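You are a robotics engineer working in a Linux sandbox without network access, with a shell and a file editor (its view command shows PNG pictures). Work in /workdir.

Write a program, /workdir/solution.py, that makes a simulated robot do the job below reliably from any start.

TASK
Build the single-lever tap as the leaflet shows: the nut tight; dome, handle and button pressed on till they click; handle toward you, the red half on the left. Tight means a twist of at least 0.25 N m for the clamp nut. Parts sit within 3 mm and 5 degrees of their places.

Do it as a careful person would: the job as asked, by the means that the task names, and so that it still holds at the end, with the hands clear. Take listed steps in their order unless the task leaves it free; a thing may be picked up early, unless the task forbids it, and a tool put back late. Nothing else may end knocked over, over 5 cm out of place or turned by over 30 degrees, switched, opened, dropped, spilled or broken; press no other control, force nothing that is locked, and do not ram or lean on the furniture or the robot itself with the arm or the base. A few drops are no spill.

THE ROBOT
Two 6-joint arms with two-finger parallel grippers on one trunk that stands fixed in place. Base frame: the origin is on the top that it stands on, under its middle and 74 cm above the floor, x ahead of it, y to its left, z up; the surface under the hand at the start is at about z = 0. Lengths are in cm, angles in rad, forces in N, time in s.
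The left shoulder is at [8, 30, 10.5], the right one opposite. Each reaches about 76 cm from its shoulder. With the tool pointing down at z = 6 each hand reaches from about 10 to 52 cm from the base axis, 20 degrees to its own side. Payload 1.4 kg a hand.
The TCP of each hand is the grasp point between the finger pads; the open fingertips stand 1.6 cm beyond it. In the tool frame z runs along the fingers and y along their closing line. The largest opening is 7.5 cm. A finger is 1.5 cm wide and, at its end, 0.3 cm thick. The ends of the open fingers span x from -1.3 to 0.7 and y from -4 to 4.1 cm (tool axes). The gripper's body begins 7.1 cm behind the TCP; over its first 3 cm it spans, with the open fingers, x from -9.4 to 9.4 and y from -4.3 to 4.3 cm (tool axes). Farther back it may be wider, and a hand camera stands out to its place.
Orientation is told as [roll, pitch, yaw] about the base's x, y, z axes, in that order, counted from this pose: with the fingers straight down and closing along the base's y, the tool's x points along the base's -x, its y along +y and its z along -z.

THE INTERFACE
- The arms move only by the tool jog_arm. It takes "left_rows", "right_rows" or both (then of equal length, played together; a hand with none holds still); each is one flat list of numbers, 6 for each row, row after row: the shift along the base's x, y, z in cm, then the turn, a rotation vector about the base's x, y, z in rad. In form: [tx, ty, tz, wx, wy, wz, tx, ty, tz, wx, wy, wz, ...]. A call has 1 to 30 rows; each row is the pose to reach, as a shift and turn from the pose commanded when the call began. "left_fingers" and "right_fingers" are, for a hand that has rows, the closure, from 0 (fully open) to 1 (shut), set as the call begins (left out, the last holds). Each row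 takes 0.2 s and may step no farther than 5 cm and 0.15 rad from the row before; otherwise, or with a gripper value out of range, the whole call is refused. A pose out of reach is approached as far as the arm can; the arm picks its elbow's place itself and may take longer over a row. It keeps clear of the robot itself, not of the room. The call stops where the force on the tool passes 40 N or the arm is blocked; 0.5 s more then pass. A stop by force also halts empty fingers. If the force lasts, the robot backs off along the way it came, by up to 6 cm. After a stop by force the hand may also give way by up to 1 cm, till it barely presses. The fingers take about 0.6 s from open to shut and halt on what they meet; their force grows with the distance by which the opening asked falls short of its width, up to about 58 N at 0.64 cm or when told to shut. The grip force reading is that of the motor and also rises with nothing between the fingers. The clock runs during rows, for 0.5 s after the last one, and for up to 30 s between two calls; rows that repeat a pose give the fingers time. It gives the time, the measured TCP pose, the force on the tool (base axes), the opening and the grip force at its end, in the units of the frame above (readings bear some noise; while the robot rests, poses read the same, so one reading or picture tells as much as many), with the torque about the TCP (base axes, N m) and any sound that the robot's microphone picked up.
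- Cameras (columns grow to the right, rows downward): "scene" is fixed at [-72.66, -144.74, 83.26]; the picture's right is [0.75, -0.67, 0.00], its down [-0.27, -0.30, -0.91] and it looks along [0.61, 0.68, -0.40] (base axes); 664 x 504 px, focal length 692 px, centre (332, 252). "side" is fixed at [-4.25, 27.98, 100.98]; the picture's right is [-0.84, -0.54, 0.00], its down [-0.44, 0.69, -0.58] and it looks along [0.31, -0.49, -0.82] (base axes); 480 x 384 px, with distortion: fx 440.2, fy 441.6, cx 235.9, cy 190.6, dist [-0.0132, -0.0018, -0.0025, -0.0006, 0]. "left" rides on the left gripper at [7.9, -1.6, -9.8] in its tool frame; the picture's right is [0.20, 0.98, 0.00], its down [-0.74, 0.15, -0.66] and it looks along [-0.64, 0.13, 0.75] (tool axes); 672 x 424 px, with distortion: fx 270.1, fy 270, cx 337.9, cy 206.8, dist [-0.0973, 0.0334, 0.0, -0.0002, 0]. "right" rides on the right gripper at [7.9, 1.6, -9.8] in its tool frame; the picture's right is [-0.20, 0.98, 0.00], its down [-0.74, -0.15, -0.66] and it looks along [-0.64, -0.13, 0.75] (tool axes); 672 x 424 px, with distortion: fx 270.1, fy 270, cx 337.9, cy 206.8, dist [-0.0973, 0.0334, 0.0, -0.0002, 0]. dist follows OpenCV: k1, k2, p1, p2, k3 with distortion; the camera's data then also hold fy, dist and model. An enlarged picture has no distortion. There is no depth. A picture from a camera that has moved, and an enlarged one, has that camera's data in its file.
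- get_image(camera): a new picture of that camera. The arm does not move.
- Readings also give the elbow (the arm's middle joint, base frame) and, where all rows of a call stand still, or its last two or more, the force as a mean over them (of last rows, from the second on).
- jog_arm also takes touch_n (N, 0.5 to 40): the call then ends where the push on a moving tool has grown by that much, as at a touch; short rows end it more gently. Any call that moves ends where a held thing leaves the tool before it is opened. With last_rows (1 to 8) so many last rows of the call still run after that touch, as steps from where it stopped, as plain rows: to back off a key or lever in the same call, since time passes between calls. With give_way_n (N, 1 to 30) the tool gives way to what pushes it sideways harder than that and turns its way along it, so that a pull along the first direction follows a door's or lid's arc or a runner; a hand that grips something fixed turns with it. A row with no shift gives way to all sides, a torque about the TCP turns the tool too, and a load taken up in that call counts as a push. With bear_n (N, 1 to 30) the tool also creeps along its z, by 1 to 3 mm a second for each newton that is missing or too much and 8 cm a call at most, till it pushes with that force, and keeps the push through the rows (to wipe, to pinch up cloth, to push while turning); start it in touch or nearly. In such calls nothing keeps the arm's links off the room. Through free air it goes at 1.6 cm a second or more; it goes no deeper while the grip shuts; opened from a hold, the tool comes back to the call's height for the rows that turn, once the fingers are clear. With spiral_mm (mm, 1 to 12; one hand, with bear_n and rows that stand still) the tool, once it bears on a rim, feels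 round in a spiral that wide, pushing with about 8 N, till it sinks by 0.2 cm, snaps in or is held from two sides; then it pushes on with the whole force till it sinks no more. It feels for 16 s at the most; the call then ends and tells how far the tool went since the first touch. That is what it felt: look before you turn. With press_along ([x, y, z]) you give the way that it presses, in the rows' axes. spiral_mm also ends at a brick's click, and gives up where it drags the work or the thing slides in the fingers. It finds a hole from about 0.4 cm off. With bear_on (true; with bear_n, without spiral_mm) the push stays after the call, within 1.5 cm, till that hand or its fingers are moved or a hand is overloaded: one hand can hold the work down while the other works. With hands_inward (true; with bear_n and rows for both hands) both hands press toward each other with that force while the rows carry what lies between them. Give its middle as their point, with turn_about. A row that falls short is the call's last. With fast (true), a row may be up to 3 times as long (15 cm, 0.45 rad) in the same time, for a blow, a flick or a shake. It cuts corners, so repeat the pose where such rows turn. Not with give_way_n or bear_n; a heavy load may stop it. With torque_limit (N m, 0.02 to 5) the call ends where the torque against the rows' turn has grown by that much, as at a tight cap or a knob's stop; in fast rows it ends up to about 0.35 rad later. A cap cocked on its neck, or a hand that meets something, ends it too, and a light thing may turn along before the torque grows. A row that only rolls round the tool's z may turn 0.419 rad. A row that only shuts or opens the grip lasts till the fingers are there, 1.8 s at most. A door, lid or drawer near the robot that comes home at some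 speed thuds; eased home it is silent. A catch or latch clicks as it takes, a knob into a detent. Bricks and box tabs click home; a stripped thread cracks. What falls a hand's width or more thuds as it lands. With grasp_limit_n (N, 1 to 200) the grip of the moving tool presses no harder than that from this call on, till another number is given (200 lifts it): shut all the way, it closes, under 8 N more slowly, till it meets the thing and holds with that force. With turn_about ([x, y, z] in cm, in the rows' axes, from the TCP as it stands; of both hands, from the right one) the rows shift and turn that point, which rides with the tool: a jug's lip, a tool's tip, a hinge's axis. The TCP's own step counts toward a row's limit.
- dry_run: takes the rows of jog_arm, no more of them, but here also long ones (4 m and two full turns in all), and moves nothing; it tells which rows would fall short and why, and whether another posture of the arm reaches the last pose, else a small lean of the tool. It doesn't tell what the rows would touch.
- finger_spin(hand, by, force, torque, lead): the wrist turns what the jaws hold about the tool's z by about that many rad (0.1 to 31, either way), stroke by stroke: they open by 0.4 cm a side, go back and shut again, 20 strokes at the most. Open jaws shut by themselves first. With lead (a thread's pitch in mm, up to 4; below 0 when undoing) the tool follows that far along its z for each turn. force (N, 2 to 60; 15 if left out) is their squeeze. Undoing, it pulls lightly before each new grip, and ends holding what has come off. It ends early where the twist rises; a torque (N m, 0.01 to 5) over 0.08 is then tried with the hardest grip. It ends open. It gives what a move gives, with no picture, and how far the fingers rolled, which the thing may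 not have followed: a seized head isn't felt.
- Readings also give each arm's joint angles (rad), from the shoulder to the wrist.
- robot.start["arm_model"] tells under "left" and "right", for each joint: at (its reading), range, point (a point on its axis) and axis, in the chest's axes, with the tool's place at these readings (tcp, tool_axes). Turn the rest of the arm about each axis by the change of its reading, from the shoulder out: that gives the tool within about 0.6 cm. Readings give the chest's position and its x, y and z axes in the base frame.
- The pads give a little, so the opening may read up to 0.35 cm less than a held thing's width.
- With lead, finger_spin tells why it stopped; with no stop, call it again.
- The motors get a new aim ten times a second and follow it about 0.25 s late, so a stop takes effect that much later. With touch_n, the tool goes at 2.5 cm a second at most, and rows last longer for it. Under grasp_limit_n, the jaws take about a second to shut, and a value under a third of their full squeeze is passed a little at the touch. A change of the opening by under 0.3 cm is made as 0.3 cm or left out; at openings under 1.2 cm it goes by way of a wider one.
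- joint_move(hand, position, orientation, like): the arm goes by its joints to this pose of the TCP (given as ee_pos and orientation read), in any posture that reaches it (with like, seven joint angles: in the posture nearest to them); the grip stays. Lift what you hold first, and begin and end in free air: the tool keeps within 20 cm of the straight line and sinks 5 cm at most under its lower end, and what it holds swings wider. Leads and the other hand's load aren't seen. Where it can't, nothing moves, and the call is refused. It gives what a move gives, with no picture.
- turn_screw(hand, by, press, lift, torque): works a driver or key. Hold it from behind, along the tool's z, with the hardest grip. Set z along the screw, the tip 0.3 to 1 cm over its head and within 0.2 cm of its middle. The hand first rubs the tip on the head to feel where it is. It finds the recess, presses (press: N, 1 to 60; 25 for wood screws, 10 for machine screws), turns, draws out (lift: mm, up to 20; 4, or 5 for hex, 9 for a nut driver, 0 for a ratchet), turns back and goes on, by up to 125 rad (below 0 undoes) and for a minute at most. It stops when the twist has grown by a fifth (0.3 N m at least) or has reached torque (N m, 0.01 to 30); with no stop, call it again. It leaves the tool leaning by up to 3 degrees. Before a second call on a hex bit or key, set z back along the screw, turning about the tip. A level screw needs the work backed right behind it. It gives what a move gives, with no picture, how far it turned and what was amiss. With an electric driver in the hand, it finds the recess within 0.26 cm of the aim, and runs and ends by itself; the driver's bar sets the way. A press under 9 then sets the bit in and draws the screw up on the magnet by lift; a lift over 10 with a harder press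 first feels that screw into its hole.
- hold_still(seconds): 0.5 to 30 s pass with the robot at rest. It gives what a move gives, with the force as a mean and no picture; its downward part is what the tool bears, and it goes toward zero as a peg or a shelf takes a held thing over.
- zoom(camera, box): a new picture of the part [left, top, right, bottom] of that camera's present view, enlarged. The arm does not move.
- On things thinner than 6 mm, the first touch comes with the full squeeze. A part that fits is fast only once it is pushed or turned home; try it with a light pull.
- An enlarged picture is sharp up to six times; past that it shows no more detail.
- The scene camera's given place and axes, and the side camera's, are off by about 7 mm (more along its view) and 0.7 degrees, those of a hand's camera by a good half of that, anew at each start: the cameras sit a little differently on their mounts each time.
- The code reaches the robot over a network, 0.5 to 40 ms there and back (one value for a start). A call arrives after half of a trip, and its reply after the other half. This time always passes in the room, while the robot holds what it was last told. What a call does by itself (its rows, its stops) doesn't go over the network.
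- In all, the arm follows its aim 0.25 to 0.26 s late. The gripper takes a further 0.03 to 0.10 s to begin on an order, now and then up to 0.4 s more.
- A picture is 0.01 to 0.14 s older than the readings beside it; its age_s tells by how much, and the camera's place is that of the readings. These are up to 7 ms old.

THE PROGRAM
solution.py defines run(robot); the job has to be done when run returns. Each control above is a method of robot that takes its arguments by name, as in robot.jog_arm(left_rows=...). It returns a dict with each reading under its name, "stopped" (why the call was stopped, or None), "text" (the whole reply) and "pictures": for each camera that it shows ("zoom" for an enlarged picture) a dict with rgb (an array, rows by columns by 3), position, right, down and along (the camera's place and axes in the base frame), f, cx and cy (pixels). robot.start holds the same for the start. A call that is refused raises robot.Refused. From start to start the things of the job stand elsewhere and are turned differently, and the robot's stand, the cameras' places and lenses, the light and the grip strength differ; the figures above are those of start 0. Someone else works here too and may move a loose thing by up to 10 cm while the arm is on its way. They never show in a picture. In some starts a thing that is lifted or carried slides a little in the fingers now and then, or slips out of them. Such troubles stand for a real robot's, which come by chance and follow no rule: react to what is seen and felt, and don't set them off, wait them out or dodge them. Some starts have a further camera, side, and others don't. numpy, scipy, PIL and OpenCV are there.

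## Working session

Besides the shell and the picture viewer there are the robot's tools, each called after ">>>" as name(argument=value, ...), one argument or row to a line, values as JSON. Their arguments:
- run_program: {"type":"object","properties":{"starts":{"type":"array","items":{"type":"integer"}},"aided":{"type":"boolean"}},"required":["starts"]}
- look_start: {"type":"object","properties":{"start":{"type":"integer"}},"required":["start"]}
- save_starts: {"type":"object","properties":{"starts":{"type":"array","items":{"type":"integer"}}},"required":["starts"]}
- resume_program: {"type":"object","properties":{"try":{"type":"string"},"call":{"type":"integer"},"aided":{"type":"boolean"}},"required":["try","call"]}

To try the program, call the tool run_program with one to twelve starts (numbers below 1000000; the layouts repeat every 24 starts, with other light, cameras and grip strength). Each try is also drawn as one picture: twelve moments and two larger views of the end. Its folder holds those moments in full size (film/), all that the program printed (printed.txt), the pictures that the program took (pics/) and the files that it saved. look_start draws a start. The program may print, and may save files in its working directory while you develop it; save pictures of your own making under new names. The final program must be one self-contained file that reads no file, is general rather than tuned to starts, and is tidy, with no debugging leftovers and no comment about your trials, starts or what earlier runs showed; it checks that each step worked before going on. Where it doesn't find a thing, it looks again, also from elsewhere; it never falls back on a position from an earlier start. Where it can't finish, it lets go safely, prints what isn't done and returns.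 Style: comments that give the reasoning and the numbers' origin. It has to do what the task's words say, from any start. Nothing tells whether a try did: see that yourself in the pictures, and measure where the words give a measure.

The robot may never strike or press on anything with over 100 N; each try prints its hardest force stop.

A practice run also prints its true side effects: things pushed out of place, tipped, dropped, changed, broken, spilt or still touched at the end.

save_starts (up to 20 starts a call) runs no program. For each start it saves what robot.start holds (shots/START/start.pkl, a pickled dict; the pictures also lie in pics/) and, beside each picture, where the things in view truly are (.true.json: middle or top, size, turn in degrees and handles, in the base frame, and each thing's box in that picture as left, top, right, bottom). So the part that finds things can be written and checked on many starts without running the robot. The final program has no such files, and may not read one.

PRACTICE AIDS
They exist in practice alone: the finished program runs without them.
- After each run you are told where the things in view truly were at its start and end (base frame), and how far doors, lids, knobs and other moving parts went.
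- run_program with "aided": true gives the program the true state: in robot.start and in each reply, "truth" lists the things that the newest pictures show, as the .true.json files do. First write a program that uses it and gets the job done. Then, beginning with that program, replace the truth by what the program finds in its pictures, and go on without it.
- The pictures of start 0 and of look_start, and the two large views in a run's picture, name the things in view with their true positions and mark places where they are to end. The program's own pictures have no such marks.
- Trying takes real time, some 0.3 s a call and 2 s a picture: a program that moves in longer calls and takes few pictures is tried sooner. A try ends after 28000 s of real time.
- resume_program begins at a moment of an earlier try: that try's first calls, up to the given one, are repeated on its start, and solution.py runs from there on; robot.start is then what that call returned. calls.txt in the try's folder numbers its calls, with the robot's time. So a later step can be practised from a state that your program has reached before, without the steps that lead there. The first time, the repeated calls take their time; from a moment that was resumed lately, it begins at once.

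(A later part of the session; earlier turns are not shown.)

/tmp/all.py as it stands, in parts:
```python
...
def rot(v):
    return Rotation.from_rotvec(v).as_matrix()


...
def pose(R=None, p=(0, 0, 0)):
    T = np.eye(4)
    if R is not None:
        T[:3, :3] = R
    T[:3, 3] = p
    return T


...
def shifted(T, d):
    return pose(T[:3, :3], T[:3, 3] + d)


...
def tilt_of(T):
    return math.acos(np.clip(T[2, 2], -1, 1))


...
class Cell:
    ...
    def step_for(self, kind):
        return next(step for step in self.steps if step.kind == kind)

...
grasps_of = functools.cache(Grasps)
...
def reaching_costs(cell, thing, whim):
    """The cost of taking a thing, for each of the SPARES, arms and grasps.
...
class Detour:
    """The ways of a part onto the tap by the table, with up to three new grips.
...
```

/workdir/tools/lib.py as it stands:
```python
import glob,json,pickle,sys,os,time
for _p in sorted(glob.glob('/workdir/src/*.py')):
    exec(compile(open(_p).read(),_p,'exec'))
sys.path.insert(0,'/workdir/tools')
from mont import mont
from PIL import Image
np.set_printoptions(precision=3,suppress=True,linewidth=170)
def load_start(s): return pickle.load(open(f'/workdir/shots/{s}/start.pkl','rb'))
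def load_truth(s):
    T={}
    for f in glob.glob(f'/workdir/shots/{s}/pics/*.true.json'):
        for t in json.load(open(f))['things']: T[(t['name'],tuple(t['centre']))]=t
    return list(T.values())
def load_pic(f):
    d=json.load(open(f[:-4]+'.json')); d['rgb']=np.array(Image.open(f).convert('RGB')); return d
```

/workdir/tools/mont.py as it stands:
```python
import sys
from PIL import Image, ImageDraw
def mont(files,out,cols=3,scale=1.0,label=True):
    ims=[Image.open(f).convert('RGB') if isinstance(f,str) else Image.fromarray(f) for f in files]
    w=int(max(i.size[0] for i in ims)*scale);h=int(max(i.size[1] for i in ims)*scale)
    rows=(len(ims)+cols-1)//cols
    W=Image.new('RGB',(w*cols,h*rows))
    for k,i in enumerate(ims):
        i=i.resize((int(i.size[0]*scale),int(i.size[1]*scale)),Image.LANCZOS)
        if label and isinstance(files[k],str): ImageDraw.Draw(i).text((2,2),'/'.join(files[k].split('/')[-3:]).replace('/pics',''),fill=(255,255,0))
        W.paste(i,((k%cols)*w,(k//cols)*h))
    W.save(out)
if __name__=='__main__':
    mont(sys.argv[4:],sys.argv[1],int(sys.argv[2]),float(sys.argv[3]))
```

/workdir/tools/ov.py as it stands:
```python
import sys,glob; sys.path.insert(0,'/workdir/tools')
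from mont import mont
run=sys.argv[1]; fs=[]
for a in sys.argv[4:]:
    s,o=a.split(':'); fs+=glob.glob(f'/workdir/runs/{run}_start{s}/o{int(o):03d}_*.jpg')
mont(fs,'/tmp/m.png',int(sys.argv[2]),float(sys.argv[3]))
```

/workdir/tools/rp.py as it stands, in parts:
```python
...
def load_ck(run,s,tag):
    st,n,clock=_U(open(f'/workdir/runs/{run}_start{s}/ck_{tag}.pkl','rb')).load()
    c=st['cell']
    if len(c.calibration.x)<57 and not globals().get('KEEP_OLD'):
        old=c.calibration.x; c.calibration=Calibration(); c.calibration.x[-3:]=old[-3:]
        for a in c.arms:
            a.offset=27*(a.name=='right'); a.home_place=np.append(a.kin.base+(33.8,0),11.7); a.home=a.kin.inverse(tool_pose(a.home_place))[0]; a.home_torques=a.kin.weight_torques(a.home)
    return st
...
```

```bash
cd /workdir; grep -n "" runs/042_start2028/out.txt | awk -F'[][ ]' '{print}' | sed -n '1,2000p' | grep -E "^[0-9]+:\[(9[0-9]|1[0-7][0-9]) " | cut -c1-230 | head -150
```

```text
159:[90 132s]   play to 5.26 F 0 turn 0.00: z 5.43 [ 0.07  0.01  0.05 -0.09  0.15] F [-2.7, 0.6, -0.8] M [-0.01, 0.01, 0.05] op 5.32
160:[91 134s]   play to 3.93 F 0 turn 0.00: z 4.18 [ 0.06 -0.01 -0.02 -0.37  0.21] F [-0.2, 0.3, 0.1] M [0.03, 0.02, 0.0] op 5.32
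161:[92 136s]   play to 3.25 F 0 turn 0.00: z 3.41 [ 0.05 -0.02 -0.07 -0.17  0.28] F [0.8, -0.7, 0.9] M [0.01, -0.02, -0.01] op 5.32
162:[93 138s]   play to 3.25 F 0 turn 0.00: z 3.43 [ 0.06 -0.05 -0.17 -0.14  0.3 ] F [1.6, -0.4, 0.7] M [0.06, -0.01, -0.02] op 5.32
163:[93 138s] done slide_on True
164:[93 138s]    TRUE glide ring [56.9, 45.9, 1.8] yaw -54.0 tilt 0 [1.6, 2.0]
165:[93 138s]    TRUE glide ring [36.5, 19.4, 3.6] yaw -39.0 tilt 0 [3.4, 3.8]
166:[93 138s] LET_GO glide ring [36.44 19.47  3.43]
167:[96 145s] view glide ring left [30.97 21.3   8.43] lean 0.60
168:[97 145s]    fit tap score 0.86 n 825 surprise 3 [-0.04 -0.13  0.   -0.1   0.17 -0.17]  o60
169:[97 145s]    fit glide ring score 0.88 n 349 surprise 0 [ 0.01 -0.03 -0.01 -0.03 -0.06 -0.63]  o61
170:[97 145s] inspected glide ring True [  -0.03    0.01    2.89   -0.07    0.02 -120.63]
171:[97 145s]    TRUE glide ring [56.9, 45.9, 1.8] yaw -54.0 tilt 0 [1.6, 2.0]
172:[97 145s]    TRUE glide ring [36.4, 19.4, 3.1] yaw -39.0 tilt 0 [2.9, 3.3]
173:[97 145s] RESULT advance glide ring True whim 0.0 cpu 23
174:[97 145s] CHECKPOINT p3 call 97
175:[97 145s] CAL [36.38 19.51  2.35] [-0.11  0.39  0.4   4.1  -1.61  0.21] [0. 0. 0. 0. 0. 0.]
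176:[97 145s] ===== advance spout
177:[97 145s] plan spout left cost 7.1 VIA lean 1.20 open 3.9 at [42.45 30.  ] target 
178:[98 154s] view spout left [28.64 31.16 14.09] lean 0.10
179:[99 154s] SCAN left [ 0.04 -0.15  1.89  1.28  1.53 -0.63] missing ['cartridge'] o62
180:[100 154s]    fit spout score 0.67 n 202 surprise 1 [-0.21  0.21 -0.06 -0.01 -4.16  1.43] LOCATE o63
181:[100 154s] located spout off 1.01 [42.52 29.5   3.53]
182:[100 154s]    TRUE tap spout [33.5, 27.9, 2.2] yaw 151.0 tilt 101 [-2.0, 6.3]
183:[100 154s] plan spout left cost inf final lean 0.30 open 7.3 at [42.52 29.5 ] target [0.   0.   3.35 0.  ]
184:[100 154s] SETBACK no hand can get at the spout
185:[100 154s] plan spout left cost inf final lean 0.30 open 7.3 at [42.52 29.5 ] target [0.   0.   3.35 0.  ]
186:[101 157s] view spout left [29.74 30.41 12.46] lean 0.10
187:[102 157s] SCAN left [ 0.06 -0.11  1.92  1.21  1.53 -0.63] missing ['cartridge'] o64
188:[103 157s]    fit spout score 0.70 n 221 surprise 1 [-0.42  0.12 -0.06 -0.03 -1.12  0.62] LOCATE o65
189:[103 157s] located spout off 0.37 [42.29 29.52  3.9 ]
190:[103 157s]    TRUE tap spout [33.5, 27.9, 2.2] yaw 151.0 tilt 101 [-2.0, 6.3]
191:[103 157s] plan spout left cost inf final lean 0.30 open 7.3 at [42.29 29.52] target [0.   0.   3.35 0.  ]
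192:[103 157s] SETBACK no hand can get at the spout
193:[103 157s] plan spout left cost inf final lean 0.30 open 7.3 at [42.29 29.52] target [0.   0.   3.35 0.  ]
194:[104 161s] view spout left [32.39 31.02 14.45] lean 0.34
195:[105 161s] SCAN left [-0.08 -0.13  1.85  1.22  1.28 -1.06] missing ['cartridge'] o66
196:[106 161s]    fit spout score 0.77 n 295 surprise 2 [-0.46  0.   -0.2  -0.54  1.57 -0.87] LOCATE o67
197:[106 161s] located spout off 1.63 [42.28 29.37  3.58]
198:[106 161s]    TRUE tap spout [33.5, 27.9, 2.2] yaw 151.0 tilt 101 [-2.0, 6.3]
199:[106 161s] plan spout left cost 10.1 VIA lean 0.94 open 3.9 at [42.28 29.37] target 
200:[106 161s] GRIP spout left cost 10.1 VIA lean 0.94 open 3.9 at [42.28 29.37] target 
201:[109 175s]   steady [-0.04 -0.04 -0.02  0.03  0.12  0.13]
202:[110 175s]    fit spout score 0.89 n 167 surprise 2 [ 0.21 -0.07 -0.14  0.82 -0.95 -0.22] LOCATE o68
203:[110 175s] located spout off 0.25 [42.48 29.29  3.64]
204:[110 175s]    TRUE tap spout [33.5, 27.9, 2.2] yaw 151.0 tilt 101 [-2.0, 6.3]
205:[111 178s]   steady [ 0.09  0.06  0.54 -0.4  -0.56  0.34]
206:[112 181s]   steady [ 0.13  0.09  0.49 -0.25 -0.74  0.19]
207:[113 184s]   steady [ 0.16  0.07  0.42 -0.39 -0.69  0.19]
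208:[114 187s]   steady [ 0.06 -0.18  0.21 -1.17 -0.03 -0.38]
209:[115 190s]   steady [ 0.07 -0.18  0.16 -0.49 -0.18 -0.24]
210:[116 192s]   steady [ 0.07 -0.18  0.15 -0.18 -0.34 -0.42]
211:[117 194s] gripped True 2.04 51.3 [-0.33 -0.12  2.59  0.02  0.89  0.17] [-0.01 -0.22 -0.16 -0.19 -0.9  -0.64]
212:[119 197s]   TEXT jog_arm stopped in row 8 (left hand): the held thing left the tool; the commanded pose is now the measured one
213:[119 197s] SETBACK stopped in row 8 (left hand): the held thing left the tool; the commanded pose is now the measured one
214:[120 198s] SURVEY ['spout']
215:[122 201s]    offers spout ['0.66/0.83 off 3']
216:[123 201s]    fit spout score 0.71 n 248 surprise 4 [-0.64  0.12  0.6  -6.92 -2.9  -2.05] col 0.88 share 0.95 EX q 0.76 range 39 off 2.7 yaw 5 o69
217:[123 201s] SCAN left [-0.6  -0.28  1.9   1.48  1.56 -0.  ] missing ['cartridge'] o70
218:[123 201s] plan spout left cost inf final lean 0.30 open 7.3 at [44.59 27.89] target [0.   0.   3.35 0.  ]
219:[124 207s] view spout left [29.01 31.64 15.45] lean 0.09
220:[125 207s] SCAN left [ 0.01 -0.13  1.81  1.34  1.52 -0.68] missing ['cartridge'] o71
221:[126 207s]    fit spout score 0.73 n 222 surprise 3 [-1.04  0.33 -0.09  1.54 -3.32  1.91] LOCATE o72
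222:[126 207s] located spout off 0.61 [43.07 28.06  4.09]
223:[126 207s]    TRUE tap spout [34.2, 27.7, 2.3] yaw 129.0 tilt 109 [-2.0, 6.7]
224:[126 207s] plan spout left cost inf final lean 0.30 open 7.3 at [43.07 28.06] target [0.   0.   3.35 0.  ]
225:[126 207s] SETBACK no hand can get at the spout
226:[126 207s] plan spout left cost inf final lean 0.30 open 7.3 at [43.07 28.06] target [0.   0.   3.35 0.  ]
227:[127 210s] view spout left [33.15 28.61 13.54] lean 0.15
228:[128 210s] SCAN left [ 0.24  0.16  1.64  1.4   1.68 -0.77] missing ['cartridge'] o73
229:[129 210s]    fit spout score 0.82 n 164 surprise 0 [-0.06 -0.   -0.02  0.08 -1.19  0.18] LOCATE o74
230:[129 210s] located spout off 0.08 [42.99 28.06  4.25]
231:[129 210s]    TRUE tap spout [34.2, 27.7, 2.3] yaw 129.0 tilt 109 [-2.0, 6.7]
232:[129 210s] plan spout left cost inf final lean 0.30 open 7.3 at [42.99 28.06] target [0.   0.   3.35 0.  ]
233:[129 210s] SETBACK no hand can get at the spout
234:[129 210s] plan spout left cost inf final lean 0.30 open 7.3 at [42.99 28.06] target [0.   0.   3.35 0.  ]
235:[130 214s] view spout left [31.54 31.53 12.02] lean 0.09
236:[131 214s]    offers cartridge ['0.69/0.54 off 0']
237:[132 214s]    fit cartridge score 0.93 n 325 surprise 0 [-0.12  0.13  0.01 -0.05 -0.02 -0.18] col 0.54 share 0.83 EX q 0.77 range 40 off 0.2 yaw 0 o75
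238:[132 214s] SCAN left [ 0.04 -0.05  1.88  1.22  1.51 -0.96] missing [] o76
239:[133 214s]    fit spout score 0.75 n 234 surprise 1 [ 0.09  0.17 -0.09  2.61  1.53  0.9 ] LOCATE o77
240:[133 214s] located spout off 0.86 [43.1  28.23  4.22]
241:[133 214s]    TRUE tap spout [34.2, 27.7, 2.3] yaw 129.0 tilt 109 [-2.0, 6.7]
242:[133 214s] plan spout left cost inf final lean 0.30 open 7.3 at [43.1  28.23] target [0.   0.   3.35 0.  ]
243:[133 214s] SETBACK no hand can get at the spout
244:[133 214s] plan spout left cost inf final lean 0.30 open 7.3 at [43.1  28.23] target [0.   0.   3.35 0.  ]
245:[134 218s] view spout left [29.69 33.89 11.06] lean 0.34
246:[135 218s] SCAN left [-0.22 -0.21  2.05  1.14  1.26 -1.21] missing [] o78
247:[136 218s]    fit spout score 0.83 n 241 surprise 1 [ 0.15 -0.08 -0.03 -2.31  1.18 -2.01] LOCATE o79
248:[136 218s] located spout off 0.92 [43.24 28.15  4.15]
249:[136 218s]    TRUE tap spout [34.2, 27.7, 2.3] yaw 129.0 tilt 109 [-2.0, 6.7]
250:[136 218s] plan spout left cost 15.2 VIA lean 1.68 open 3.0 at [43.24 28.15] target 
251:[136 218s] GRIP spout left cost 15.2 VIA lean 1.68 open 3.0 at [43.24 28.15] target 
252:[138 230s]   steady [-0.02  0.   -0.1  -0.02  0.27  0.15]
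253:[139 230s]    fit spout score 0.72 n 138 surprise 2 [-0.21 -0.02  0.03 -0.18  1.57  0.98] LOCATE o80
254:[139 230s] located spout off 0.99 [43.04 28.13  4.3 ]
255:[139 230s]    TRUE tap spout [34.2, 27.7, 2.3] yaw 129.0 tilt 109 [-2.0, 6.7]
256:[140 234s]   steady [ 0.02  0.03  0.07  0.02 -0.31 -0.3 ]
257:[141 234s]    fit spout score 0.83 n 147 surprise 1 [-0.35  0.03 -0.03 -0.05  0.94  1.37] LOCATE o81
258:[141 234s] located spout off 0.41 [42.7  28.16  4.23]
259:[141 234s]    TRUE tap spout [34.2, 27.7, 2.3] yaw 129.0 tilt 109 [-2.0, 6.7]
260:[142 237s]   steady [ 0.01  0.03  0.08 -0.17  0.04  0.22]
261:[143 237s]    fit spout score 0.87 n 160 surprise 2 [ 0.74  0.19 -0.13 -0.45  1.07 -1.61] LOCATE o82
262:[143 237s] located spout off 0.71 [43.43 28.35  4.14]
263:[143 237s]    TRUE tap spout [34.2, 27.7, 2.3] yaw 129.0 tilt 109 [-2.0, 6.7]
264:[144 240s]   steady [-0.02 -0.02 -0.07 -0.09  0.3  -0.03]
265:[145 244s]   steady [-0.09 -0.08 -0.06  0.02  0.34  0.02]
266:[146 245s] gripped True 2.04 50.8 [ 0.17 -0.34  2.55  0.4   1.71  0.26] [ 0.09 -0.03  0.05 -0.2   0.11  0.26]
267:[148 250s]   steady [ 0.67 -0.07  0.45  0.2  -1.94  0.13]
268:[149 250s]    fit spout score 0.64 n 111 surprise 9 [ 0.22  0.05 -0.09 -0.86  2.31 -0.2 ]  o83
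269:[149 250s]    fit spout score 0.75 n 111 surprise 1 [ 0.27 -0.03 -0.02  2.08  2.67  0.19]  o84
270:[149 250s]    TRUE tap spout [35.6, 27.6, 9.9] yaw 137.0 tilt 110 [4.9, 14.9]
271:[149 250s] PUT_DOWN spout
272:[149 250s] place [ 30.46 -23.72   2.77] tilt 1.57 yaw 2.52 tool lean 0.56
273:[151 260s]    fit spout score 0.58 n 112 surprise 1 [ 0.01  0.04 -0.19  0.56  0.27 -0.01]  o85
274:[151 260s]    fit spout score 0.75 n 106 surprise 1 [ 0.16 -0.03 -0.23 -1.6   1.32 -0.46]  o86
275:[151 260s]    TRUE tap spout [25.3, -15.9, 7.3] yaw 172.0 tilt 87 [3.1, 11.5]
276:[152 264s]   steady [-0.32 -0.53  0.07  0.03 -0.24  0.8 ]
277:[153 266s]   steady [-0.09  0.04  0.02  0.25  0.1  -0.21]
278:[154 270s]   steady [0.05 0.04 0.05 0.23 0.14 0.05]
279:[155 272s]   steady [ 0.02 -0.1   0.14 -0.11  0.18  0.07]
280:[156 275s]   steady [ 0.03 -0.01  0.07 -0.02  0.12 -0.  ]
281:[157 278s]   steady [ 0.06 -0.13  0.31 -0.44 -0.17  0.  ]
282:[157 278s] LET_GO spout [ 30.52 -23.85   2.49]
283:[161 284s] plan spout left cost 4.8 VIA lean 0.94 open 3.9 at [ 30.39 -24.02] target 
284:[162 294s] view spout left [29.2  -7.56 11.62] lean 0.30
285:[163 294s] SCAN left [ 1.02  0.61  1.02  1.3   1.3  -1.04] missing [] o87
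286:[164 294s]    fit spout score 0.65 n 248 surprise 3 [ 0.09  0.3  -0.3   0.37 -0.07  1.96] LOCATE o88
287:[164 294s] located spout off 0.96 [ 29.82 -24.25   2.74]
288:[164 294s]    TRUE tap spout [25.9, -15.8, 2.0] yaw 150.0 tilt 90 [-1.7, 5.6]
289:[164 294s] plan spout left cost 7.0 VIA lean 0.94 open 3.9 at [ 29.82 -24.25] target 
290:[164 294s] GRIP spout left cost 7.0 VIA lean 0.94 open 3.9 at [ 29.82 -24.25] target 
291:[167 310s]   steady [-0.4   0.49 -0.8   1.15  0.68 -1.75]
292:[168 310s]    fit spout score 0.90 n 135 surprise 0 [ 0.14  0.39 -0.02 -0.05 -0.05  0.84] LOCATE o89
293:[168 310s] located spout off 0.32 [ 29.94 -23.86   2.75]
294:[168 310s]    TRUE tap spout [25.9, -15.8, 2.0] yaw 150.0 tilt 90 [-1.7, 5.6]
295:[169 313s]   steady [ 0.05  0.01 -0.01 -0.08  0.11 -0.11]
296:[170 317s]   steady [ 0.11  0.02  0.08 -0.17  0.02  0.06]
297:[171 318s] gripped True 2.04 51.4 [1.01 0.77 1.22 0.65 1.08 0.2 ] [-0.04  0.08  0.04  0.36 -0.    0.17]
298:[173 324s]   steady [ 0.09 -0.29  0.77 -1.66 -0.37 -0.37]
299:[174 324s]    fit spout score 0.95 n 87 surprise 0 [-0.06 -0.04 -0.09  0.61  0.56 -0.62]  o90
300:[174 324s]    TRUE tap spout [26.1, -16.5, 9.4] yaw 137.0 tilt 92 [5.2, 13.6]
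301:[174 324s] PUT_DOWN spout
302:[174 324s] place [39.64 44.41  0.94] tilt 0.35 yaw -2.62 tool lean 0.99
303:[176 334s]    fit spout score 0.93 n 88 surprise 0 [ 0.07 -0.09  0.05  0.11 -0.11 -0.47]  o91
304:[176 334s]    TRUE tap spout [31.6, 40.0, 7.3] yaw -59.0 tilt 21 [-0.6, 15.2]
305:[177 338s]   steady [-0.07  0.55 -0.27  1.64  0.56  1.13]
306:[178 340s]   steady [ 0.    0.05 -0.05  0.36  0.02  0.11]
307:[179 343s]   steady [ 0.03  0.06 -0.04  0.18 -0.03 -0.2 ]
```

```bash
cd /workdir; cat src/m_steps.py
```

```text
# ------------------------------------------------------------------ the steps
def recover(cell):
    """Empties the hands after a setback, and notes where the part has got to."""
    for arm in cell.arms:
        if arm.held is None:
            continue
        thing, T = arm.held, arm.held_pose
        on_tap, lost = inv(cell.tap) @ T, arm.opening < max(arm.held_width - 0.8, 0.25)
        # No loose part lies within the tap's board.
        over_tap = norm(on_tap[:2, 3]) < 5
        if lost:
            arm.load = 0.0
            arm.take_up_load()
        if over_tap and on_tap[2, 3] < PARTS[thing.kind].entry - 0.3:
            arm.line(arm.true_pose())
            let_go(cell, arm, flat_pose(0, 0, on_tap[2, 3], yaw_of(on_tap)))
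        elif lost:
            arm.held, thing.quality, thing.blur, thing.tumbled = None, 0.0, 5.0, True
            thing.T = flat_pose(T[0, 3], T[1, 3], 0, yaw_of(T)) @ SET_DOWN[thing.kind][0]
            if over_tap:
                cell.stack[thing] = flat_pose(0, 0, PARTS[thing.kind].entry, yaw_of(on_tap))
            arm.line(shifted(arm.true_pose(), 2 * UP))
        else:
            if over_tap:
                arm.line(shifted(arm.true_pose(), max(stack_top(cell) + 1.5 - T[2, 3], 0) * UP))
            look_in_hand(cell, arm)
            put_down(cell, arm)


def look_at_tap(cell, step, guesses=()):
    """Measures a part on the tap with the hand that is nearer, from up to three places."""
    place = cell.tap[:2, 3]
    arm = min(cell.arms, key=lambda a: norm(a.true_pose()[:2, 3] - place) + norm(a.kin.base - place))
    for attempt in range(3):
        if (go_to_view(cell, arm, step.thing, arm.read_angles(), 2.0 * attempt + step.whim)
                and inspect(cell, arm, step.thing, guesses)):
            return True
    return False


def sits_home(cell, step):
    """Looks whether a part is down and level. The task allows 3 mm and 5 degrees."""
    thing = step.thing
    yaw = yaw_of(cell.stack[thing])
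    guesses = [shifted(step.home(yaw), rise * UP) for rise in np.arange(0, step.part.entry - step.seat + 0.5, 0.7)]
    if not look_at_tap(cell, step, guesses) and not thing.sure:
        # It fell over the tap, but not onto it.
        del cell.stack[thing]
        return False
    T = cell.stack[thing]
    if T[2, 3] > step.seat + 0.27 or tilt_of(inv(step.home(yaw_of(T))) @ T) > 0.08:
        return False
    cell.stack[thing], thing.quality = step.home(yaw_of(T)), 1.0
    return True


def swivel(cell, step, yaw):
    plan = take(cell, lambda: plan_on_tap(cell, step, step.home(yaw), swivel=True), step.whim)
    Fitting(cell, step, plan).swivel()


def straighten(cell, spout):
    """Looks whether the spout points to the front, and swivels it there if not.

    The task allows 5 degrees. The aim is 2, which leaves room for the picture's errors, or 4 after many tries.
    """
    if not look_at_tap(cell, spout):
        raise Setback("the spout doesn't show on the tap")
    yaw = yaw_of(cell.stack[spout.thing])
    cell.stack[spout.thing] = spout.home(yaw)
    straight = abs(yaw) < math.radians(min(2 + spout.whim, 4))
    if not straight:
        swivel(cell, spout, 0.0)
        spout.whim += 0.25
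    return straight


def loose_parts(cell, step):
    return [thing for thing in cell.things if thing.kind == step.kind and thing not in cell.stack]


def best_plan(cell, step):
    """The cheapest way onto the tap for any part of the step's kind; looks for one if none is known."""
    things = loose_parts(cell, step)
    if not any(thing.found for thing in things):
        survey(cell, [min(things, key=lambda thing: thing.T is None)], 24)
    plans = [plan_fitting(cell, thing, step) for thing in things if thing.found]
    if not plans:
        # A close look may have been wrong as well, so the next search is free to come back to its place.
        for thing in things:
            thing.refuted.clear()
        raise Setback(f"the {step.kind} isn't to be found")
    return min(plans, key=lambda plan: plan.cost)


def uncover(cell, step, spout):
    """Lays the loose spout elsewhere if it lies over a part, or may hide one that two searches haven't found."""
    covered = [under_spout(cell, thing) for thing in loose_parts(cell, step) if thing.found]
    if all(covered) and (covered or step.whim >= 1):
        arm = take(cell, lambda: best_plan(cell, spout), step.whim).arm
        lift(cell, arm)
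        put_down(cell, arm)


def make_room(cell, step, spout):
    """Swivels the fitted spout aside where it makes a part hard to get at."""
    plan, now, gains = best_plan(cell, step), cell.stack[spout.thing], {}
    for yaw in (0.0, -0.45, 0.45, -0.9, 0.9):
        if plan.cost > 4.5 and plan_on_tap(cell, spout, spout.home(yaw), swivel=True).cost < math.inf:
            cell.stack[spout.thing] = spout.home(yaw)
            gains[yaw] = min(plan.cost, 50) - plan_fitting(cell, plan.thing, step).cost - abs(yaw)
            cell.stack[spout.thing] = now
    if max(gains.values(), default=0) > 1.5:
        swivel(cell, spout, max(gains, key=gains.get))


def advance(cell, step):
    """Brings a step one move nearer to its end; tells whether it is done."""
    # The button should be in line with both the tap and the handle, so it takes half of the handle's error.
    yaw = yaw_of(cell.stack[cell.step_for("handle").thing]) / 2 if step.kind == "button" else 0.0
    if step.thing in cell.stack:
        if sits_home(cell, step) and step.secured:
            return True
        if step.thing in cell.stack:
            target = step.home(yaw if step.part.keyed else yaw_of(cell.stack[step.thing]))
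            plan = take(cell, lambda: plan_on_tap(cell, step, target, swivel=False), step.whim)
            fitting = Fitting(cell, step, plan)
            if fitting.height > step.halt + 0.25:
                fitting.slide_on(fitting.height)
            fitting.finish()
        return False
    spout = cell.step_for("spout")
    if spout.thing in cell.stack:
        make_room(cell, step, spout)
    elif step is not spout:
        uncover(cell, step, spout)
    plan = take(cell, lambda: best_plan(cell, step), step.whim)
    step.thing = plan.thing
    lift(cell, plan.arm)
    if plan.target is None:
        put_down(cell, plan.arm)
        step.whim += 0.2
    else:
        plan.target = flat_pose(0, 0, 0, yaw) @ plan.target
        fitting = Fitting(cell, step, plan)
        fitting.approach()
        fitting.slide_on(step.part.entry)
        fitting.finish()
    return False


def persist(cell, step, action):
    """Repeats an action till it reports success, and mends what goes wrong on the way."""
    step.whim = 0.0
    for _ in range(16):
        try:
            recover(cell)
            if action(cell, step):
                return True
        except Setback as setback:
            print(f"{step.kind}: {setback}")
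            step.whim += 0.5
            if step.whim > 4:
                break
    return False
```

```bash
cd /workdir; python tools/ov.py 042 2 1.0 2028:63 2028:67 2028:72 2028:79; cat tools/replay.py | head -60
```

```text
"""views of a run with the calibration of a checkpoint"""
import sys; sys.path.insert(0,'/workdir/tools')
from bundle import *
def nominal(arm):
    s=arm.side
    axes = np.array([[0.203 * s, 0.979, 0], [-0.738, 0.153 * s, -0.657], [-0.643, 0.133 * s, 0.754]])
    return pose(Rotation.from_matrix(axes.T).as_matrix(), (7.9, -1.63 * s, -9.77))
def stage(cell,arm,whole,pic,opening=7.5):
    """sets the readings from the whole picture `whole` (same posture) and makes arm.look give `pic`"""
    T=View(load_pic(whole)).T@inv(nominal(arm)); r=dict(cell.readings)
    r[arm.name+'_ee_pos']=T[:3,3]; r[arm.name+'_orientation']=Rotation.from_matrix(T[:3,:3]@TOOL_DOWN.T).as_euler('xyz'); r[arm.name+'_opening']=opening
    cell.readings=r; p=load_pic(pic)
    cell.call=lambda name,**k: dict(pictures={'zoom':p,arm.name:p},text='')
```

View /tmp/m.png

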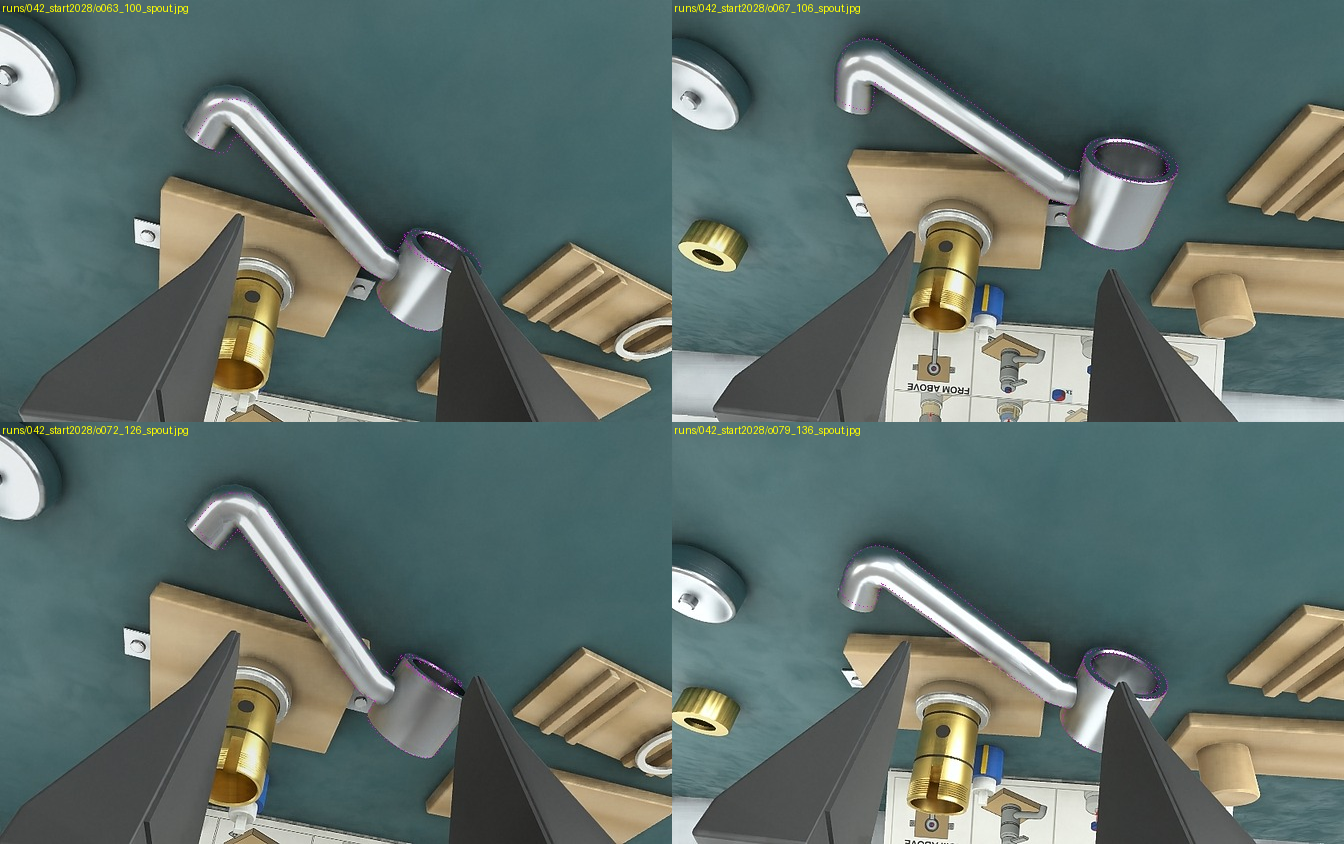

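```bash
cd /workdir; grep -n "truly\|spout" runs/042_start2028/printed.txt | head -5; cat > /tmp/t1.py <<'E'
import sys; sys.path.insert(0,'/workdir/tools')
from replay import *
import lib
ck=load_ck('042',2028,'p3'); cell=ck['cell']
sp=next(t for t in cell.things if t.kind=='spout'); step=cell.step_for('spout')
print(np.round(sp.T,2), tilt_of(sp.T))
g=grasps_of('spout')
rng=np.random.default_rng(0)
T0=sp.T.copy()
D=Detour(cell,sp,step)
print('holding finite', np.isfinite(D.holding).sum(1), len(g.cost))
for i in range(14):
    d=pose(rot(rng.normal(size=3)*0.04*(i>0)), rng.normal(size=3)*0.3*(i>0))
    mid=T0[:3,3]
    sp.T=shifted(d@shifted(T0,-mid),mid)
    tk=reaching_costs(cell,sp,0)
    tot=tk+D.holding
    print(i,'taking finite',np.isfinite(tk).sum((1,2)),'total finite',np.isfinite(tot).sum((1,2)),'min',round(tot.min(),1), 'take min',round(tk.min(),1))
    if i==0:
        for s,a,n in zip(*np.where(np.isfinite(tk))):
            G=g.G[n]; print('   ',s,a,n,np.round(G[:3,3],1),'w',g.width[n],'lean',round(tilt_of(sp.T@G@pose(rot([math.pi,0,0]))),2),round(tk[s,a,n],1),round(D.holding[a,n],1))
E
python /tmp/t1.py
```

```text
1:spout: no hand can get at the spout
2:spout: no hand can get at the spout
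3:spout: stopped in row 8 (left hand): the held thing left the tool; the commanded pose is now the measured one
4:spout: no hand can get at the spout
5:spout: no hand can get at the spout
[[-0.74 -0.14 -0.65 42.45]
 [-0.67  0.12  0.73 30.  ]
 [-0.03  0.98 -0.19  3.05]
 [ 0.    0.    0.    1.  ]] 1.7576040337541448
holding finite [773 773] 773
0 taking finite [66 42] total finite [66 42] min 7.1 take min 0.5
    0 0 233 [5.9 0.8 4.1] w 2.1 lean 1.0 10.8 3.6
    0 0 234 [6.3 0.7 4.2] w 2.1 lean 1.12 11.1 3.6
    0 0 236 [6.  0.9 4. ] w 2.1 lean 0.83 3.8 4.0
    0 0 237 [6.3 0.8 4.1] w 2.1 lean 0.98 4.0 3.8
    0 0 239 [6.1 1.  3.7] w 2.1 lean 0.59 0.7 6.4
    0 0 240 [6.4 1.  3.8] w 2.1 lean 0.81 0.9 6.4
    0 0 242 [6.2 1.1 3.4] w 2.1 lean 0.43 1.7 6.6
    0 0 243 [6.6 1.  3.6] w 2.1 lean 0.72 2.1 6.7
    0 0 244 [6.8 0.9 3.7] w 2.1 lean 0.96 9.5 7.7
    0 0 374 [7.1 0.7 4.7] w 2.1 lean 0.93 10.7 4.2
    0 0 375 [7.4 0.8 4.8] w 2.1 lean 1.0 10.8 4.1
    0 0 376 [7.8 0.7 5. ] w 2.1 lean 1.12 11.2 4.2
    0 0 378 [7.2 0.8 4.5] w 2.1 lean 0.73 3.6 5.5
    0 0 379 [7.5 0.9 4.7] w 2.1 lean 0.83 3.8 4.6
    0 0 380 [7.8 0.8 4.8] w 2.1 lean 0.98 4.1 4.4
    0 0 382 [7.3 1.  4.3] w 2.1 lean 0.44 0.6 7.4
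    0 0 383 [7.6 1.  4.4] w 2.1 lean 0.59 0.6 7.0
    0 0 384 [7.9 1.  4.6] w 2.1 lean 0.81 0.8 7.0
    0 0 386 [7.5 1.  4. ] w 2.1 lean 0.19 3.6 7.3
    0 0 387 [7.7 1.1 4.2] w 2.1 lean 0.43 1.4 7.3
    0 0 388 [8.1 1.  4.3] w 2.1 lean 0.72 2.2 7.4
    0 0 390 [7.3 1.  3.6] w 2.1 lean 0.23 10.8 7.6
    0 0 392 [7.9 1.  3.9] w 2.1 lean 0.42 10.2 7.3
    0 0 393 [8.2 1.  4.1] w 2.1 lean 0.71 8.9 7.4
    0 0 512 [8.6 0.7 5.4] w 2.1 lean 0.93 10.7 4.8
    0 0 513 [8.9 0.8 5.6] w 2.1 lean 1.0 10.8 4.7
    0 0 514 [9.3 0.7 5.7] w 2.1 lean 1.12 11.4 4.7
    0 0 516 [8.7 0.8 5.3] w 2.1 lean 0.73 3.6 5.0
    0 0 517 [9.  0.9 5.4] w 2.1 lean 0.83 3.8 5.2
    0 0 518 [9.3 0.8 5.6] w 2.1 lean 0.98 4.2 4.9
    0 0 520 [8.8 1.  5. ] w 2.1 lean 0.44 0.6 8.0
    0 0 521 [9.1 1.  5.2] w 2.1 lean 0.59 0.7 7.6
    0 0 522 [9.4 1.  5.3] w 2.1 lean 0.81 0.9 7.4
    0 0 524 [9.  1.  4.8] w 2.1 lean 0.19 0.6 8.0
    0 0 525 [9.2 1.1 4.9] w 2.1 lean 0.43 0.5 7.9
    0 0 526 [9.6 1.  5.1] w 2.1 lean 0.72 0.6 7.9
    0 0 530 [9.4 1.  4.7] w 2.1 lean 0.42 9.0 8.0
    0 0 531 [9.7 1.  4.8] w 2.1 lean 0.71 2.8 8.0
    0 0 634 [10.6  0.7  6.4] w 2.1 lean 0.93 10.7 5.5
    0 0 635 [10.9  0.8  6.6] w 2.1 lean 1.0 10.9 5.5
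    0 0 636 [11.3  0.7  6.7] w 2.1 lean 1.12 12.1 5.5
    0 0 638 [10.7  0.8  6.2] w 2.1 lean 0.73 5.0 5.7
    0 0 639 [11.   0.9  6.4] w 2.1 lean 0.83 5.1 5.9
    0 0 640 [11.3  0.8  6.5] w 2.1 lean 0.98 5.5 5.8
    0 0 642 [10.8  1.   6. ] w 2.1 lean 0.44 0.7 8.4
    0 0 643 [11.1  1.   6.1] w 2.1 lean 0.59 0.7 7.7
    0 0 644 [11.4  1.   6.3] w 2.1 lean 0.81 1.0 7.8
    0 0 646 [11.   1.   5.8] w 2.1 lean 0.19 0.5 8.8
    0 0 647 [11.2  1.1  5.9] w 2.1 lean 0.43 0.5 8.7
    0 0 648 [11.6  1.   6.1] w 2.1 lean 0.72 0.6 8.7
    0 0 652 [11.4  1.   5.6] w 2.1 lean 0.42 9.8 8.8
    0 0 653 [11.7  1.   5.8] w 2.1 lean 0.71 0.6 8.9
    0 0 748 [12.4  0.9  7.1] w 2.1 lean 0.74 9.3 8.5
    0 0 749 [12.7  0.8  7.2] w 2.1 lean 0.73 10.8 6.5
    0 0 751 [13.3  0.8  7.5] w 2.1 lean 0.98 12.1 6.7
    0 0 753 [12.5  1.   6.8] w 2.1 lean 0.46 1.0 9.8
    0 0 754 [12.8  1.   7. ] w 2.1 lean 0.44 1.1 9.2
    0 0 755 [13.1  1.   7.1] w 2.1 lean 0.59 1.2 8.5
    0 0 756 [13.4  1.   7.3] w 2.1 lean 0.81 1.9 8.5
    0 0 758 [12.7  1.   6.6] w 2.1 lean 0.25 0.6 9.8
    0 0 759 [13.   1.   6.7] w 2.1 lean 0.19 0.5 9.6
    0 0 760 [13.2  1.1  6.9] w 2.1 lean 0.43 0.6 9.6
    0 0 761 [13.6  1.   7. ] w 2.1 lean 0.72 0.8 9.5
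    0 0 764 [13.1  1.   6.5] w 2.1 lean 0.16 9.8 9.8
    0 0 765 [13.4  1.   6.6] w 2.1 lean 0.42 4.4 9.7
    0 0 766 [13.7  1.   6.8] w 2.1 lean 0.71 0.9 9.6
    1 0 239 [6.1 1.  3.7] w 2.1 lean 0.59 2.6 6.4
    1 0 240 [6.4 1.  3.8] w 2.1 lean 0.81 2.7 6.4
    1 0 242 [6.2 1.1 3.4] w 2.1 lean 0.43 4.3 6.6
    1 0 243 [6.6 1.  3.6] w 2.1 lean 0.72 4.0 6.7
    1 0 244 [6.8 0.9 3.7] w 2.1 lean 0.96 10.3 7.7
    1 0 246 [6.4 1.  3.2] w 2.1 lean 0.42 11.6 6.7
    1 0 382 [7.3 1.  4.3] w 2.1 lean 0.44 2.3 7.4
    1 0 383 [7.6 1.  4.4] w 2.1 lean 0.59 2.6 7.0
    1 0 384 [7.9 1.  4.6] w 2.1 lean 0.81 2.7 7.0
    1 0 386 [7.5 1.  4. ] w 2.1 lean 0.19 2.0 7.3
    1 0 387 [7.7 1.1 4.2] w 2.1 lean 0.43 1.6 7.3
    1 0 388 [8.1 1.  4.3] w 2.1 lean 0.72 1.6 7.4
    1 0 390 [7.3 1.  3.6] w 2.1 lean 0.23 9.3 7.6
    1 0 392 [7.9 1.  3.9] w 2.1 lean 0.42 6.8 7.3
    1 0 393 [8.2 1.  4.1] w 2.1 lean 0.71 2.0 7.4
    1 0 520 [8.8 1.  5. ] w 2.1 lean 0.44 2.3 8.0
    1 0 521 [9.1 1.  5.2] w 2.1 lean 0.59 2.6 7.6
    1 0 522 [9.4 1.  5.3] w 2.1 lean 0.81 2.8 7.4
    1 0 524 [9.  1.  4.8] w 2.1 lean 0.19 1.5 8.0
    1 0 525 [9.2 1.1 4.9] w 2.1 lean 0.43 1.5 7.9
    1 0 526 [9.6 1.  5.1] w 2.1 lean 0.72 1.7 7.9
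    1 0 530 [9.4 1.  4.7] w 2.1 lean 0.42 1.7 8.0
    1 0 531 [9.7 1.  4.8] w 2.1 lean 0.71 1.6 8.0
    1 0 642 [10.8  1.   6. ] w 2.1 lean 0.44 2.3 8.4
    1 0 643 [11.1  1.   6.1] w 2.1 lean 0.59 2.7 7.7
    1 0 644 [11.4  1.   6.3] w 2.1 lean 0.81 2.9 7.8
    1 0 646 [11.   1.   5.8] w 2.1 lean 0.19 1.5 8.8
    1 0 647 [11.2  1.1  5.9] w 2.1 lean 0.43 1.6 8.7
    1 0 648 [11.6  1.   6.1] w 2.1 lean 0.72 1.7 8.7
    1 0 652 [11.4  1.   5.6] w 2.1 lean 0.42 1.8 8.8
    1 0 653 [11.7  1.   5.8] w 2.1 lean 0.71 1.6 8.9
    1 0 753 [12.5  1.   6.8] w 2.1 lean 0.46 2.7 9.8
    1 0 754 [12.8  1.   7. ] w 2.1 lean 0.44 2.3 9.2
    1 0 755 [13.1  1.   7.1] w 2.1 lean 0.59 2.7 8.5
    1 0 756 [13.4  1.   7.3] w 2.1 lean 0.81 3.1 8.5
    1 0 758 [12.7  1.   6.6] w 2.1 lean 0.25 1.6 9.8
    1 0 759 [13.   1.   6.7] w 2.1 lean 0.19 1.5 9.6
    1 0 760 [13.2  1.1  6.9] w 2.1 lean 0.43 1.6 9.6
    1 0 761 [13.6  1.   7. ] w 2.1 lean 0.72 1.8 9.5
    1 0 764 [13.1  1.   6.5] w 2.1 lean 0.16 10.6 9.8
    1 0 765 [13.4  1.   6.6] w 2.1 lean 0.42 1.6 9.7
    1 0 766 [13.7  1.   6.8] w 2.1 lean 0.71 1.7 9.6
1 taking finite [72 64] total finite [72 64] min 5.5 take min 0.4
2 taking finite [60 49] total finite [60 49] min 7.2 take min 0.5
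3 taking finite [82 57] total finite [82 57] min 6.7 take min 0.5
4 taking finite [62 41] total finite [62 41] min 6.4 take min 0.5
5 taking finite [66 54] total finite [66 54] min 7.1 take min 0.5
6 taking finite [56 47] total finite [56 47] min 7.0 take min 0.5
7 taking finite [88 75] total finite [88 75] min 5.5 take min 0.4
8 taking finite [77 66] total finite [77 66] min 5.3 take min 0.4
9 taking finite [57 50] total finite [57 50] min 7.1 take min 0.5
10 taking finite [29 32] total finite [29 32] min 8.4 take min 0.9
11 taking finite [78 69] total finite [78 69] min 5.4 take min 0.4
12 taking finite [51 34] total finite [51 34] min 6.7 take min 0.5
13 taking finite [80 59] total finite [80 59] min 6.9 take min 0.4
```

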